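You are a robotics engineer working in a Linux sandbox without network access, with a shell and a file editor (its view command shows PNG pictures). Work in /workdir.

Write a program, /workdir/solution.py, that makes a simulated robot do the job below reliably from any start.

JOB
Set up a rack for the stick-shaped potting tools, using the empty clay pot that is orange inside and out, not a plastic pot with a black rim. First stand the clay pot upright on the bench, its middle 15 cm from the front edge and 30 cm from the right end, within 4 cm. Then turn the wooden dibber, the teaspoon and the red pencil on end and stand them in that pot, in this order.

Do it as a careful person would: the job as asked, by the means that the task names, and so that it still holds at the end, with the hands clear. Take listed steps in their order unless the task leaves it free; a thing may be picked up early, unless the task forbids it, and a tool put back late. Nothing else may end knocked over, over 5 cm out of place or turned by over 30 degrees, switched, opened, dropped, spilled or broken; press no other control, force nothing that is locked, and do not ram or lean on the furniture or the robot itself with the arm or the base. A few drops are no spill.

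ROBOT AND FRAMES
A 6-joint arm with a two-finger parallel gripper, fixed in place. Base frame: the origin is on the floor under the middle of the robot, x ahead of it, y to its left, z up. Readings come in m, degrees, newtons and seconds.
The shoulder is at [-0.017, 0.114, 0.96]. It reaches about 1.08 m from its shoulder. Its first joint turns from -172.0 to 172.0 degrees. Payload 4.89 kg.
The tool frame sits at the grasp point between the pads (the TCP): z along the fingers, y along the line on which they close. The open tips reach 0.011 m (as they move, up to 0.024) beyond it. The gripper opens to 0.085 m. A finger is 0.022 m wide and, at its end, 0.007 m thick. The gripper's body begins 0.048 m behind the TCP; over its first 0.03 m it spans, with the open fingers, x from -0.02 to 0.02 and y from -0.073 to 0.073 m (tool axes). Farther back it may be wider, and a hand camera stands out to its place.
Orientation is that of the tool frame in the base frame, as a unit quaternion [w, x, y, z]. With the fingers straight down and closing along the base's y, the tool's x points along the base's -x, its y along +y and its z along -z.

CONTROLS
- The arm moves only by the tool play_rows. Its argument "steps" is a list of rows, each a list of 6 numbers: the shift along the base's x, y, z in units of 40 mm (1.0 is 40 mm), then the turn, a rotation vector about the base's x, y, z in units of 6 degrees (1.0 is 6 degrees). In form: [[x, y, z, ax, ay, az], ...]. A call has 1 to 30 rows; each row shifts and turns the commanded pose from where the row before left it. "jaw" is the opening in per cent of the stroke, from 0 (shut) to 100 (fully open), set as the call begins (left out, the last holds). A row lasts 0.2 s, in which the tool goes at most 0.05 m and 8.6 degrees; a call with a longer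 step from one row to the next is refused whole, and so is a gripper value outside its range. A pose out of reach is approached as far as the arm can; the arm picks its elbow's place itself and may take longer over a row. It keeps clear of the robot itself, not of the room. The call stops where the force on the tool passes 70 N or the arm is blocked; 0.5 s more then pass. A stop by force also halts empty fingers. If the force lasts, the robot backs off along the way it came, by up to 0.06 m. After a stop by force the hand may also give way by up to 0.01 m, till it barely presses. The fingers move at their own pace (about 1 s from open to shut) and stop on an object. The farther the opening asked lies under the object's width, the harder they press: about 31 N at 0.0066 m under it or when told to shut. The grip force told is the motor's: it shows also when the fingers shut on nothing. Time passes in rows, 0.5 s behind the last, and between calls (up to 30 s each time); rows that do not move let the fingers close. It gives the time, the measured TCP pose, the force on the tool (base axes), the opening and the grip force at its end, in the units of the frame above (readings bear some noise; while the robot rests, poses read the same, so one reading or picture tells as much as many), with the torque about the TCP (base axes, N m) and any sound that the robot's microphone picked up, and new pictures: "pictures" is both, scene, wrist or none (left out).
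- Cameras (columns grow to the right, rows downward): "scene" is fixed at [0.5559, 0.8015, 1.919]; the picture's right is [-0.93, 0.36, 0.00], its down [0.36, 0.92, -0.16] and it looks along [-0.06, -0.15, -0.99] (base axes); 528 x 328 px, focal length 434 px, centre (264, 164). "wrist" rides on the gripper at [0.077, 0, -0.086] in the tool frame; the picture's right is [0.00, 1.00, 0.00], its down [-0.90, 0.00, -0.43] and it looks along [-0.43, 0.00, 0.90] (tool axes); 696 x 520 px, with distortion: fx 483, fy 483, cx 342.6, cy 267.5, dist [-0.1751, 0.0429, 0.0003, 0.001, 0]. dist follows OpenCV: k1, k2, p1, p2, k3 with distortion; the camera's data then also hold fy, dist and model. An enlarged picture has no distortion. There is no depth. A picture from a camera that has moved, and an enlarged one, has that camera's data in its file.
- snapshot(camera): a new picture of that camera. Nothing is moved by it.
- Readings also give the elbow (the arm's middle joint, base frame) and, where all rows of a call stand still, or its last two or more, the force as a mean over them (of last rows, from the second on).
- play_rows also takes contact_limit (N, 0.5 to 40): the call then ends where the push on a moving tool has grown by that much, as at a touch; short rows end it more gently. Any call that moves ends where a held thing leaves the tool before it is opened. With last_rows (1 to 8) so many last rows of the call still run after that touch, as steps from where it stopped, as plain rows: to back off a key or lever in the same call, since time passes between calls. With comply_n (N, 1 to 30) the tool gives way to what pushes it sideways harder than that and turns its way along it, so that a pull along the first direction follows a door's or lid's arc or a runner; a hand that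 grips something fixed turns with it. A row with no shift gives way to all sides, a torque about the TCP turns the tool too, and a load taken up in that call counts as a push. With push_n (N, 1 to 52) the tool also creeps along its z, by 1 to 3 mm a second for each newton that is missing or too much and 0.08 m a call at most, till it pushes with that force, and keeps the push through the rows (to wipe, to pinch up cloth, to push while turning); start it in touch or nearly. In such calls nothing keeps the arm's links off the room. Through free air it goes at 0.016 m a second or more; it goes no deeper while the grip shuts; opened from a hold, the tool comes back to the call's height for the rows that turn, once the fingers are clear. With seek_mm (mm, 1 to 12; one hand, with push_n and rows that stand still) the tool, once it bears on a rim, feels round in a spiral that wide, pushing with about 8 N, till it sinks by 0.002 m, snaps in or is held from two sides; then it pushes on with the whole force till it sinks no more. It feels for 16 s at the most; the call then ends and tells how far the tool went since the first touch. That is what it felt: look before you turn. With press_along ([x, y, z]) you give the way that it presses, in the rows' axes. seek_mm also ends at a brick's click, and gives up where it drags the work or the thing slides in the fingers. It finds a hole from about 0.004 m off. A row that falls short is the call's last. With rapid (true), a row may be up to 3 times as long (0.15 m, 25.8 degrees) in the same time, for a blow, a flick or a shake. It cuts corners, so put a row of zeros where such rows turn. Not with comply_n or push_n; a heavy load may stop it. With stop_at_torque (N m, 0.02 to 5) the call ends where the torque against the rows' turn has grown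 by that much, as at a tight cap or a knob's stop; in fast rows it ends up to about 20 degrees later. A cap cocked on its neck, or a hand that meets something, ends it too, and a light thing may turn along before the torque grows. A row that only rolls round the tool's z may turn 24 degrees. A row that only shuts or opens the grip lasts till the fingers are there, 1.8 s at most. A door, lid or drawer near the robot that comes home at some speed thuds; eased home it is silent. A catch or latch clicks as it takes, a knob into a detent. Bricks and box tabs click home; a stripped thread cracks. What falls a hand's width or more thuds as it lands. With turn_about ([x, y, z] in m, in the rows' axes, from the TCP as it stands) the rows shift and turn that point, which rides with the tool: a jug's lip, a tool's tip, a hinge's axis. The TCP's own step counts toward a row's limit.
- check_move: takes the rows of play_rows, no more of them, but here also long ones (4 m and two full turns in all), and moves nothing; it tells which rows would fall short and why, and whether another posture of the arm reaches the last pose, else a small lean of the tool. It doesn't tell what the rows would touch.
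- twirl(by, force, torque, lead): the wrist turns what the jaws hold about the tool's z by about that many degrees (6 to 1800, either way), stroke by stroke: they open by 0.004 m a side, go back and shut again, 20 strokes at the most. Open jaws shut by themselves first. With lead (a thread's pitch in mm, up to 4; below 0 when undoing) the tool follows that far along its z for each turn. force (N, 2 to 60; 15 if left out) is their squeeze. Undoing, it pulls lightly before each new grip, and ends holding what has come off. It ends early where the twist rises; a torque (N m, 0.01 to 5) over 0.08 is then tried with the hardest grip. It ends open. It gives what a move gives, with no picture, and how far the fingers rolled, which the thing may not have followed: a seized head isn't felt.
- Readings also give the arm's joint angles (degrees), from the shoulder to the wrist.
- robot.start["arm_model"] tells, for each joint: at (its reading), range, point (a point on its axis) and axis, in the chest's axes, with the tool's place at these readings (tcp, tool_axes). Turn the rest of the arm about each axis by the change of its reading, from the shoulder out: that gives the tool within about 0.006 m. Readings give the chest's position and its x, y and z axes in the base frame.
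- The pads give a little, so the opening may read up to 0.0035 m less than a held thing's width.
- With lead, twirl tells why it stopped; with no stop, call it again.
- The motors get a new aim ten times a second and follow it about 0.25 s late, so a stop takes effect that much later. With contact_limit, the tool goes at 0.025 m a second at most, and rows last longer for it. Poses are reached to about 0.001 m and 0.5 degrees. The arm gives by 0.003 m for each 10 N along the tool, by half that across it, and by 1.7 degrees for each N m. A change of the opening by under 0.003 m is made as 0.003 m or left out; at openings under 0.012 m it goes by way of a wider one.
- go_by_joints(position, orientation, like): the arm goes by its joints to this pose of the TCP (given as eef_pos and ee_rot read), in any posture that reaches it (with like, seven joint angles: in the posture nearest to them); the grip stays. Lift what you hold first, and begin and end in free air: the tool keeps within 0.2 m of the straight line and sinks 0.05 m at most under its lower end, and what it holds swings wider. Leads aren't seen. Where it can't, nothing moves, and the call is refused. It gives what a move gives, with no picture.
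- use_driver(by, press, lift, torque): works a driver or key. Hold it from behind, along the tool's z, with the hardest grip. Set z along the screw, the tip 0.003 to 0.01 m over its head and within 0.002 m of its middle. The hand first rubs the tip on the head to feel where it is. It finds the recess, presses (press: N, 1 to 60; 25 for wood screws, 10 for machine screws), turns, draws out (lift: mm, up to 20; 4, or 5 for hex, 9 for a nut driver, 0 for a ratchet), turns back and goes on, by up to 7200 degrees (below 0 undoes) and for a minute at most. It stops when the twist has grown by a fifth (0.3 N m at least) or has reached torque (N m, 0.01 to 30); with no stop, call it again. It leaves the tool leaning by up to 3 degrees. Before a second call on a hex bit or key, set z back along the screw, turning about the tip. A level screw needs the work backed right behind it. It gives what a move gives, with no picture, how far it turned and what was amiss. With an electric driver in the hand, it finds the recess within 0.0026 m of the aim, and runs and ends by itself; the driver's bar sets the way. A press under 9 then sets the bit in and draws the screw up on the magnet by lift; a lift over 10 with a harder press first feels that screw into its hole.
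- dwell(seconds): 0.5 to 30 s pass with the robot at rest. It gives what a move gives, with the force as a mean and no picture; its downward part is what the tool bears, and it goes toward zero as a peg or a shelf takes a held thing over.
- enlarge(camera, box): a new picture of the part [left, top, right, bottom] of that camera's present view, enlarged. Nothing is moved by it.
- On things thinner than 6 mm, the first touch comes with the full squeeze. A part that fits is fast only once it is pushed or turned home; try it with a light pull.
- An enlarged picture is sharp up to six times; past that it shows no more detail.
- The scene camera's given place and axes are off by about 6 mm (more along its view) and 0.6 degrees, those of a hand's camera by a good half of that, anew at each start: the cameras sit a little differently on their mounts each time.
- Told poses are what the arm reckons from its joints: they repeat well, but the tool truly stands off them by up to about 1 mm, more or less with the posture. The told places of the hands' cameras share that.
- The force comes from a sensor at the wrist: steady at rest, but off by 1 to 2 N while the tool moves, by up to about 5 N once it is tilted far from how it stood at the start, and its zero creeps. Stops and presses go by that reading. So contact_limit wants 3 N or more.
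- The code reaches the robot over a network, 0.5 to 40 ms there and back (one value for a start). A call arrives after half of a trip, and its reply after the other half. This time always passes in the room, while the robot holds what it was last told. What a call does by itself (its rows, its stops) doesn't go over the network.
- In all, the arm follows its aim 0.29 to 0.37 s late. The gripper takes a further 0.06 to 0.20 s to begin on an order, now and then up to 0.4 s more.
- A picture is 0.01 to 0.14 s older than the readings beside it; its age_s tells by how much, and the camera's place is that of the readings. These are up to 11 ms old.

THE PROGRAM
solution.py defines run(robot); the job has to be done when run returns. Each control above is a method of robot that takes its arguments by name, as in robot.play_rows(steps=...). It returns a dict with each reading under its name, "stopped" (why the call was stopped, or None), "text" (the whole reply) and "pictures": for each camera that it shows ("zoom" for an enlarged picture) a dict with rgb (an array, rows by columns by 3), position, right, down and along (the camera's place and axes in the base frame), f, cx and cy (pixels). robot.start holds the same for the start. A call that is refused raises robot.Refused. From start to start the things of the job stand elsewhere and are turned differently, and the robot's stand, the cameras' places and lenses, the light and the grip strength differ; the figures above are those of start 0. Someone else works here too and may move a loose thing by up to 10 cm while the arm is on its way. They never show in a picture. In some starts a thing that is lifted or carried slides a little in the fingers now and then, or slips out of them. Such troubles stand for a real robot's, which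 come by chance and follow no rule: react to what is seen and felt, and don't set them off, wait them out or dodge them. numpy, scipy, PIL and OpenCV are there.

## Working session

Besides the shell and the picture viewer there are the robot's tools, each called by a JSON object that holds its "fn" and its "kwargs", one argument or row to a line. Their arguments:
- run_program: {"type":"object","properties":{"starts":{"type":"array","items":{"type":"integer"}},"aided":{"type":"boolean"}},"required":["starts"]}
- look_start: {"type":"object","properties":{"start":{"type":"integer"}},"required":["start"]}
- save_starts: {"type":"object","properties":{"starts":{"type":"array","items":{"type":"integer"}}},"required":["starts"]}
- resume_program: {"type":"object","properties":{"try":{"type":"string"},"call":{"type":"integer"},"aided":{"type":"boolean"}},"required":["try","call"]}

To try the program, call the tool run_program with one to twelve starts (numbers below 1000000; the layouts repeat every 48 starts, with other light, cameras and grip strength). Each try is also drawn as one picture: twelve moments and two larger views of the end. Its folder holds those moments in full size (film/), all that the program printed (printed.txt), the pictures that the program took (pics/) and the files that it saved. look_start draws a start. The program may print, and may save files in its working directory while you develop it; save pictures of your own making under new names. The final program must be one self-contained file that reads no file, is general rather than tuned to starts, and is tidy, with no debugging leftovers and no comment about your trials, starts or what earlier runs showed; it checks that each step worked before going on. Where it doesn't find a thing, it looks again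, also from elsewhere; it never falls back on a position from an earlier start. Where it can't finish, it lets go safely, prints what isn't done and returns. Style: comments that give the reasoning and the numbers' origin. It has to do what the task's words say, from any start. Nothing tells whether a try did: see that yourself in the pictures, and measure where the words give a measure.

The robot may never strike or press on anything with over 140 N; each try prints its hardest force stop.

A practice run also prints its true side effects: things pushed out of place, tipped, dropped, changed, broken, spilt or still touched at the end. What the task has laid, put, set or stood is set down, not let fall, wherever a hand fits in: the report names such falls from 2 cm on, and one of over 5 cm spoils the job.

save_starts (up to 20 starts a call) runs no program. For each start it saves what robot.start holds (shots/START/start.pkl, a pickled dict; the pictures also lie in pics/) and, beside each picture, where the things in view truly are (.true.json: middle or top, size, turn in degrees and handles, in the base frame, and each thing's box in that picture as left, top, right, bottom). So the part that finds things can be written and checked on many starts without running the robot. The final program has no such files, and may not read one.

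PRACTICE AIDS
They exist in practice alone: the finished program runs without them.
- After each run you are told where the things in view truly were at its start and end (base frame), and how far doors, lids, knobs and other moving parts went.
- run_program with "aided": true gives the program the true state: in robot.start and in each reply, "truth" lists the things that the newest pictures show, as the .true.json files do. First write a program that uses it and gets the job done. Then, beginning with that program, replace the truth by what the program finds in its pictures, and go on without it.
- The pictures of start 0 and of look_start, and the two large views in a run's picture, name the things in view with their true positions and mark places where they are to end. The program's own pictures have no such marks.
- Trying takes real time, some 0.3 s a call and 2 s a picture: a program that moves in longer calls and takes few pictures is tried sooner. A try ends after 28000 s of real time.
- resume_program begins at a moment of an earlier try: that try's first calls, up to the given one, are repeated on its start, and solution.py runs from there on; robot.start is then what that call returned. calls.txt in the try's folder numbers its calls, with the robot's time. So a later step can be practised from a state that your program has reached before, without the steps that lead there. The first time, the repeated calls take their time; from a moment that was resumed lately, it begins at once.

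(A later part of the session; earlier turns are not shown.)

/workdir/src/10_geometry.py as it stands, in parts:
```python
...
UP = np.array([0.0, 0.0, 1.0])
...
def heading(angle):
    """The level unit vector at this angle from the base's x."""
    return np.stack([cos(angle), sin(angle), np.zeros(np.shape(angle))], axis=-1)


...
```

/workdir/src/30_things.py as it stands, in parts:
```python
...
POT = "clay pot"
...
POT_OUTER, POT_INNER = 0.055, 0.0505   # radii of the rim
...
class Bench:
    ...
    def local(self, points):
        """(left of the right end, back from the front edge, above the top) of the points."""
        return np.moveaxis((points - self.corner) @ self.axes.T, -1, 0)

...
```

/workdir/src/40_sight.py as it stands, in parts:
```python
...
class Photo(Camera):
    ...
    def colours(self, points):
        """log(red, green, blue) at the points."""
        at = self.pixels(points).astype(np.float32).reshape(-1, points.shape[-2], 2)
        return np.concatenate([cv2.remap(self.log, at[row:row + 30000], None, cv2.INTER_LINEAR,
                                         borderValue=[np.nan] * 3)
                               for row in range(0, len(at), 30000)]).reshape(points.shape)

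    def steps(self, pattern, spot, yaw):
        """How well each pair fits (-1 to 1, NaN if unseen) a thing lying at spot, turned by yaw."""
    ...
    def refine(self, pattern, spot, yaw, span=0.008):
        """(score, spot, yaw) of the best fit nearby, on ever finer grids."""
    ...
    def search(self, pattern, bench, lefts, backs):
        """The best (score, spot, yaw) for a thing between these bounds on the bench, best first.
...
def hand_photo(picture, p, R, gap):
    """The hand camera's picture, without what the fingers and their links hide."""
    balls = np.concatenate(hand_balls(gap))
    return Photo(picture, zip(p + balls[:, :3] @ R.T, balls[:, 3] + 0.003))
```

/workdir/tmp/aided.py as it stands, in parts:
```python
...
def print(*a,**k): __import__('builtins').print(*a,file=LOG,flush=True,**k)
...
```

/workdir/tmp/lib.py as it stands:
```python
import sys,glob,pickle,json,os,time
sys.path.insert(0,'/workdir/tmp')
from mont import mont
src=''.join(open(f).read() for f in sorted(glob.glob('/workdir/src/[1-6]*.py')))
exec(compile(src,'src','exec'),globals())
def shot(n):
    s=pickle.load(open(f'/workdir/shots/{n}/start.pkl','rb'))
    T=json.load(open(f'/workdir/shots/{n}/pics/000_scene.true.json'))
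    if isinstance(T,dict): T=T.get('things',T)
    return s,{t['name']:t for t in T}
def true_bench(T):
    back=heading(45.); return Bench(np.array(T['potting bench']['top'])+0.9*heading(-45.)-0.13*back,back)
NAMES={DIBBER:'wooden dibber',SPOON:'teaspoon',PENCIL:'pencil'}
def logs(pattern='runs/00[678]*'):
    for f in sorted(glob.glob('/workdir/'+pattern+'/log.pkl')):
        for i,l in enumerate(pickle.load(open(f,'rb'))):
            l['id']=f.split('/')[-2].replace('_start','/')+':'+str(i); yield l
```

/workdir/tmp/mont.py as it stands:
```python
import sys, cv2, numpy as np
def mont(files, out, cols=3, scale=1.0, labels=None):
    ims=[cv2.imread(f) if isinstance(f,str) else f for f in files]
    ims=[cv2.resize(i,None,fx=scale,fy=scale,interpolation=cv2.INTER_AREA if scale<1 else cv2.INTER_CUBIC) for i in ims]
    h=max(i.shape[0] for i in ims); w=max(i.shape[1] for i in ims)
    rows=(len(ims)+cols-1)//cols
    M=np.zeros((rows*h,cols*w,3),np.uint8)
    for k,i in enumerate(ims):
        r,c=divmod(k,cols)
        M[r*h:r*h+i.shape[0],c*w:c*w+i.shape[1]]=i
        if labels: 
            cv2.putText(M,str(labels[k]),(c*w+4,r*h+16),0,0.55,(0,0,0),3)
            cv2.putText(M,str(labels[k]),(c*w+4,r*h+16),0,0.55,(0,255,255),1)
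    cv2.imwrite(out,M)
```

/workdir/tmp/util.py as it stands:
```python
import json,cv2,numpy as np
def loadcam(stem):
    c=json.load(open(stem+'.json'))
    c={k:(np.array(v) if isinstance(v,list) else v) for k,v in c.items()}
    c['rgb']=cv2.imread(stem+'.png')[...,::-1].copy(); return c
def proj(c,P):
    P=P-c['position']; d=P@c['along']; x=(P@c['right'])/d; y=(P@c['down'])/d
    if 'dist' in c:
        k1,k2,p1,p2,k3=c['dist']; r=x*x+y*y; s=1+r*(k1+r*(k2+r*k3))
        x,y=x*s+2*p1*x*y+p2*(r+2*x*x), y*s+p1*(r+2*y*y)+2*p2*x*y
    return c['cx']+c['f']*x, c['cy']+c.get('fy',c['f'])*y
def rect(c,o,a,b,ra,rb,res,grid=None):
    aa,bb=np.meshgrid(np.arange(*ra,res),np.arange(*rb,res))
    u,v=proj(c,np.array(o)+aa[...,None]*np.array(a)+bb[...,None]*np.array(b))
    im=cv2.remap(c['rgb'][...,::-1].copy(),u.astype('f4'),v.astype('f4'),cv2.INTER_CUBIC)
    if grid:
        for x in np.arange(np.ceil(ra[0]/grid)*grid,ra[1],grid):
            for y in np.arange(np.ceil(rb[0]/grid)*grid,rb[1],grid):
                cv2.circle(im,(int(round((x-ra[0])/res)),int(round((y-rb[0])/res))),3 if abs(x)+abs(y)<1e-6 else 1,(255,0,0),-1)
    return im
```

```bash
cd /workdir && cat > tmp/t11.py <<'E'
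from lib import *
import matplotlib; matplotlib.use('Agg')
E
cat > tmp/t11.py <<'E'
from lib import *
np.set_printoptions(precision=2,suppress=True,linewidth=220)
r=np.arange(0.036,0.066,0.002); print(r*1000)
for l in logs('runs/008*'):
    if l['tag']!='pot' and l['tag']!='corner': continue
    if l['id'].split(':')[0] not in('008/28','008/3','008/2'): continue
    ph=hand_photo(l['pic'],l['p'],l['R'],l['gap']); b=true_bench(l['truth']); c=b.local(np.array(l['truth']['clay pot']['centre']))
    if l['tag']=='corner': c=(0.22,0.33)
    s,pot,y=ph.search(PATTERNS[POT],b,(c[0]-0.08,c[0]+0.08),(c[1]-0.08,c[1]+0.08))[0]
    st=ph.steps(PATTERNS[POT],pot,np.float64(y)); print(l['id'],l['tag'],round(s,2),np.array([np.nanmean(x) for x in(st[:36],st[36:72],st[72:])]))
    v=np.nanmedian(ph.colours(pot+r[:,None,None]*heading(np.arange(0.,360,5))+0.1*UP),1)
    print('  G  ',v[:,1]);print('  R-G',v[:,0]-v[:,1])
E
python3 tmp/t11.py
```

```text
[36. 38. 40. 42. 44. 46. 48. 50. 52. 54. 56. 58. 60. 62. 64. 66.]
008/2:4 corner 0.29 [0.21 0.79 0.75]
  G   [4.59 4.51 4.3  3.89 3.83 3.86 3.99 4.12 4.42 4.65 4.86 4.98 5.02 5.04 5.06 5.06]
  R-G [0.34 0.36 0.43 0.61 0.62 0.62 0.6  0.55 0.32 0.19 0.12 0.11 0.1  0.1  0.09 0.1 ]
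008/2:5 pot 0.92 [0.9  0.94 0.93]
  G   [3.78 3.93 3.99 4.   3.91 3.67 3.83 4.55 4.64 4.79 4.88 4.9  4.9  4.87 4.9  4.91]
  R-G [0.63 0.6  0.57 0.57 0.57 0.72 0.69 0.48 0.47 0.27 0.14 0.13 0.13 0.14 0.13 0.13]
008/28:4 corner 0.32 [-0.05  0.89  0.66]
  G   [4.45 4.16 4.23 4.2  4.26 4.28 4.36 4.52 4.92 5.09 5.11 5.14 5.15 5.16 5.2  5.19]
  R-G [0.46 0.6  0.58 0.59 0.56 0.56 0.52 0.45 0.17 0.12 0.13 0.12 0.11 0.12 0.11 0.11]
008/28:5 pot 0.66 [0.36 0.85 0.88]
  G   [3.92 3.95 3.88 4.31 4.59 4.48 3.98 4.04 4.37 4.57 4.81 4.87 5.03 5.05 5.05 5.07]
  R-G [0.66 0.61 0.65 0.54 0.46 0.46 0.66 0.69 0.57 0.51 0.41 0.38 0.19 0.13 0.14 0.13]
008/3:4 corner 0.11 [0.02 0.4  0.09]
  G   [5.   5.   5.05 5.01 5.03 5.08 5.05 5.08 5.1  5.12 5.1  5.12 5.12 5.09 5.15 5.16]
  R-G [0.17 0.18 0.17 0.18 0.16 0.15 0.18 0.18 0.18 0.18 0.19 0.2  0.19 0.2  0.15 0.18]
008/3:5 pot 0.98 [0.98 1.   0.94]
  G   [3.37 3.64 3.61 3.63 3.58 3.54 3.44 4.2  4.47 4.46 4.9  4.92 4.92 4.94 4.94 4.95]
  R-G [0.74 0.71 0.69 0.71 0.71 0.73 0.85 0.63 0.6  0.53 0.16 0.13 0.14 0.12 0.12 0.12]
```

```bash
cd /workdir && cat > tmp/t11.py <<'E'
from lib import *
from util import rect
for nm in('clay pot','wooden dibber','teaspoon','pencil'):
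    print(nm,{tuple(shot(n)[1][nm]['size']) for n in range(32) if nm in shot(n)[1]})
ims=[]
for l in logs('runs/008*'):
    if l['tag']!='pot': continue
    ph=hand_photo(l['pic'],l['p'],l['R'],l['gap']); b=true_bench(l['truth']); c=b.local(np.array(l['truth']['clay pot']['centre']))
    s,pot,y=ph.search(PATTERNS[POT],b,(c[0]-0.08,c[0]+0.08),(c[1]-0.08,c[1]+0.08))[0]
    im=rect(l['pic'],pot+0.1*UP,heading(0.),heading(90.),(-0.07,0.07),(-0.07,0.07),0.0004)
    for r in(POT_OUTER,POT_INNER):
        for a in np.arange(0.,360,10): cv2.circle(im,tuple((175+r/0.0004*heading(a)[:2]).round().astype(int).tolist()),1,(255,255,0),-1)
    ims.append(im); print(l['id'],l['pic']['f'],l['pic']['dist'][:2],(ph.position-pot).round(3))
mont(ims,'tmp/a.png',4,1)
E
python3 tmp/t11.py
```

```text
clay pot {(0.112, 0.109, 0.1)}
wooden dibber {(0.14, 0.023, 0.023)}
teaspoon {(0.14, 0.029, 0.014)}
pencil {(0.172, 0.008, 0.008)}
008/1:5 483.0 [-0.1751  0.0429] [ 0.    -0.001  0.38 ]
008/13:5 483.0 [-0.1751  0.0429] [-0.    -0.004  0.38 ]
008/2:5 483.0 [-0.1751  0.0429] [-0.039 -0.015  0.377]
008/28:5 483.0 [-0.1751  0.0429] [-0.029 -0.019  0.378]
008/3:5 483.0 [-0.1751  0.0429] [-0.015 -0.032  0.378]
008/5:5 483.0 [-0.1751  0.0429] [-0.034 -0.023  0.378]
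008/7:5 483.0 [-0.1751  0.0429] [ 0.    -0.002  0.38 ]
008/9:5 483.0 [-0.1751  0.0429] [-0.    -0.001  0.381]
```

View /workdir/tmp/a.png

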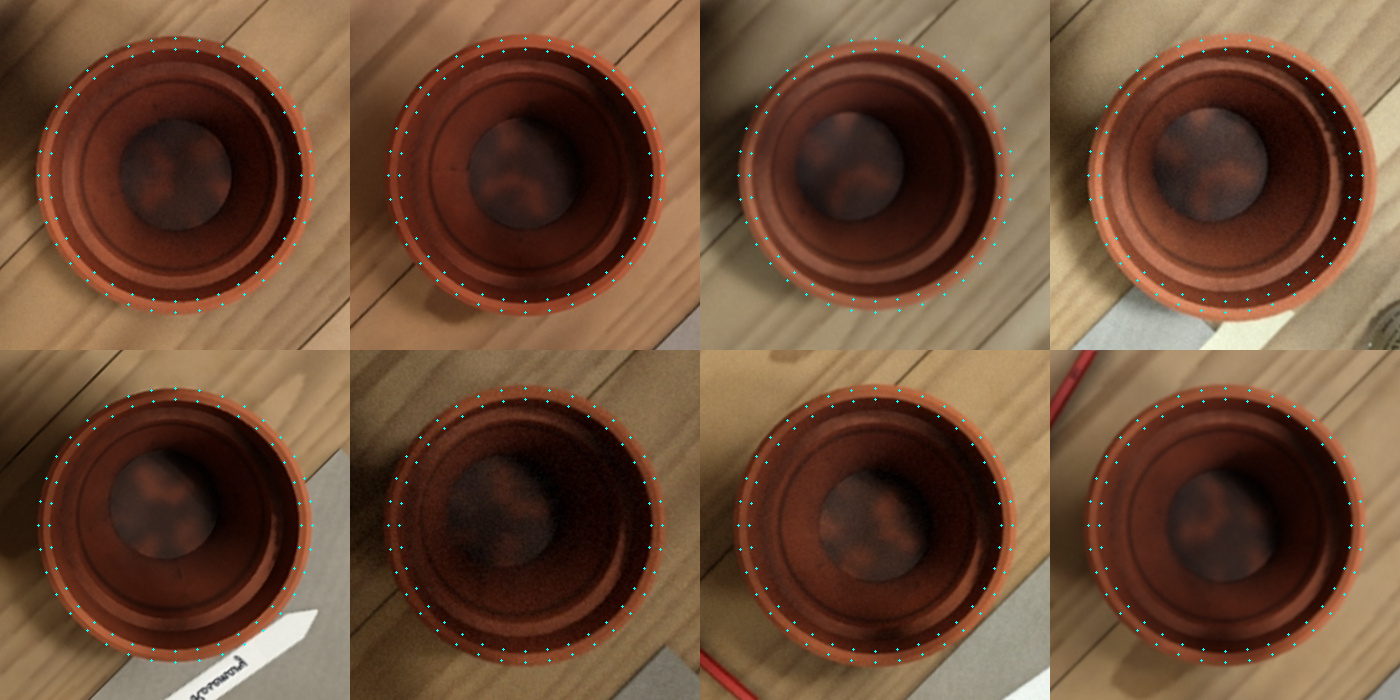

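```bash
cd /workdir && cat > tmp/t11.py <<'E'
from lib import *
out={}
for l in logs():
    if l['tag'] not in('pot','pot_hover','pot_done','inpot wooden dibber'): continue
    ph=hand_photo(l['pic'],l['p'],l['R'],l['gap']); c=np.array(l['truth']['clay pot']['centre'][:2]+[0.8]); p0=ph.position.copy()
    res=[]
    for dz in np.arange(-0.02,0.021,0.001):
        ph.position=p0+dz*ph.along
        s,pot,_=ph.refine(PATTERNS[POT],c,0.); s,pot,_=ph.refine(PATTERNS[POT],pot,0.); res.append((s,dz,*((pot-c)@l['R'])[:2]))
    res=np.array(res); w=np.exp((res[:,0]-res[:,0].max())/0.02); m=w@res/w.sum()
    out.setdefault(l['id'].split(':')[0],[]).append(f"{l['tag'][-5:]} {res[:,0].max():.2f} dz{1000*m[1]:.0f} ({1000*m[2]:.0f},{1000*m[3]:.0f})")
for k,v in out.items(): print(k,' | '.join(v))
E
python3 tmp/t11.py
```

```text
006/4 pot 0.98 dz-0 (1,-1) | hover 0.76 dz-3 (1,-1) | _done 0.79 dz-3 (2,-1) | ibber 0.90 dz-0 (0,-1)
007/21 pot 0.97 dz9 (-0,-1) | hover 0.75 dz7 (1,-1) | _done 0.76 dz7 (0,-1) | ibber 0.89 dz8 (-1,-3)
007/23 pot 0.97 dz1 (4,-1) | hover 0.76 dz-2 (4,-2) | _done 0.76 dz-2 (4,-1) | ibber 0.88 dz2 (2,-0)
007/28 pot 0.97 dz12 (0,-0) | hover 0.66 dz8 (-0,0) | _done 0.83 dz9 (1,-1)
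008/1 pot 0.98 dz3 (2,2) | hover 0.86 dz1 (-8,7) | hover 0.78 dz-0 (1,2) | hover 0.75 dz1 (2,1) | _done 0.77 dz1 (2,0) | ibber 0.94 dz3 (1,1)
008/13 pot 0.98 dz6 (2,2) | hover 0.74 dz3 (4,1) | _done 0.78 dz3 (4,0) | ibber 0.90 dz8 (2,2)
008/2 pot 0.97 dz-6 (-5,2) | hover 0.73 dz-8 (-6,2) | _done 0.17 dz-11 (-7,3) | ibber 0.91 dz-6 (-4,3)
008/28 pot 0.97 dz12 (-0,-0) | hover 0.65 dz8 (-0,0) | _done 0.72 dz9 (0,-1) | ibber 0.92 dz12 (0,-1)
008/3 pot 0.98 dz-2 (2,-5) | hover 0.71 dz-5 (3,-4) | _done 0.75 dz-5 (2,-2) | ibber 0.91 dz-1 (1,-5)
008/5 pot 0.98 dz5 (1,4) | hover 0.74 dz2 (1,5) | _done 0.74 dz4 (1,5) | ibber 0.94 dz4 (-0,5)
008/7 pot 0.98 dz7 (0,1) | hover 0.76 dz5 (2,3) | _done 0.81 dz5 (2,2) | ibber 0.93 dz8 (0,1)
008/9 pot 0.98 dz6 (1,1) | hover 0.83 dz2 (0,1) | hover 0.86 dz5 (2,2) | hover 0.80 dz5 (4,2) | _done 0.81 dz5 (3,2) | ibber 0.94 dz6 (1,1)
```

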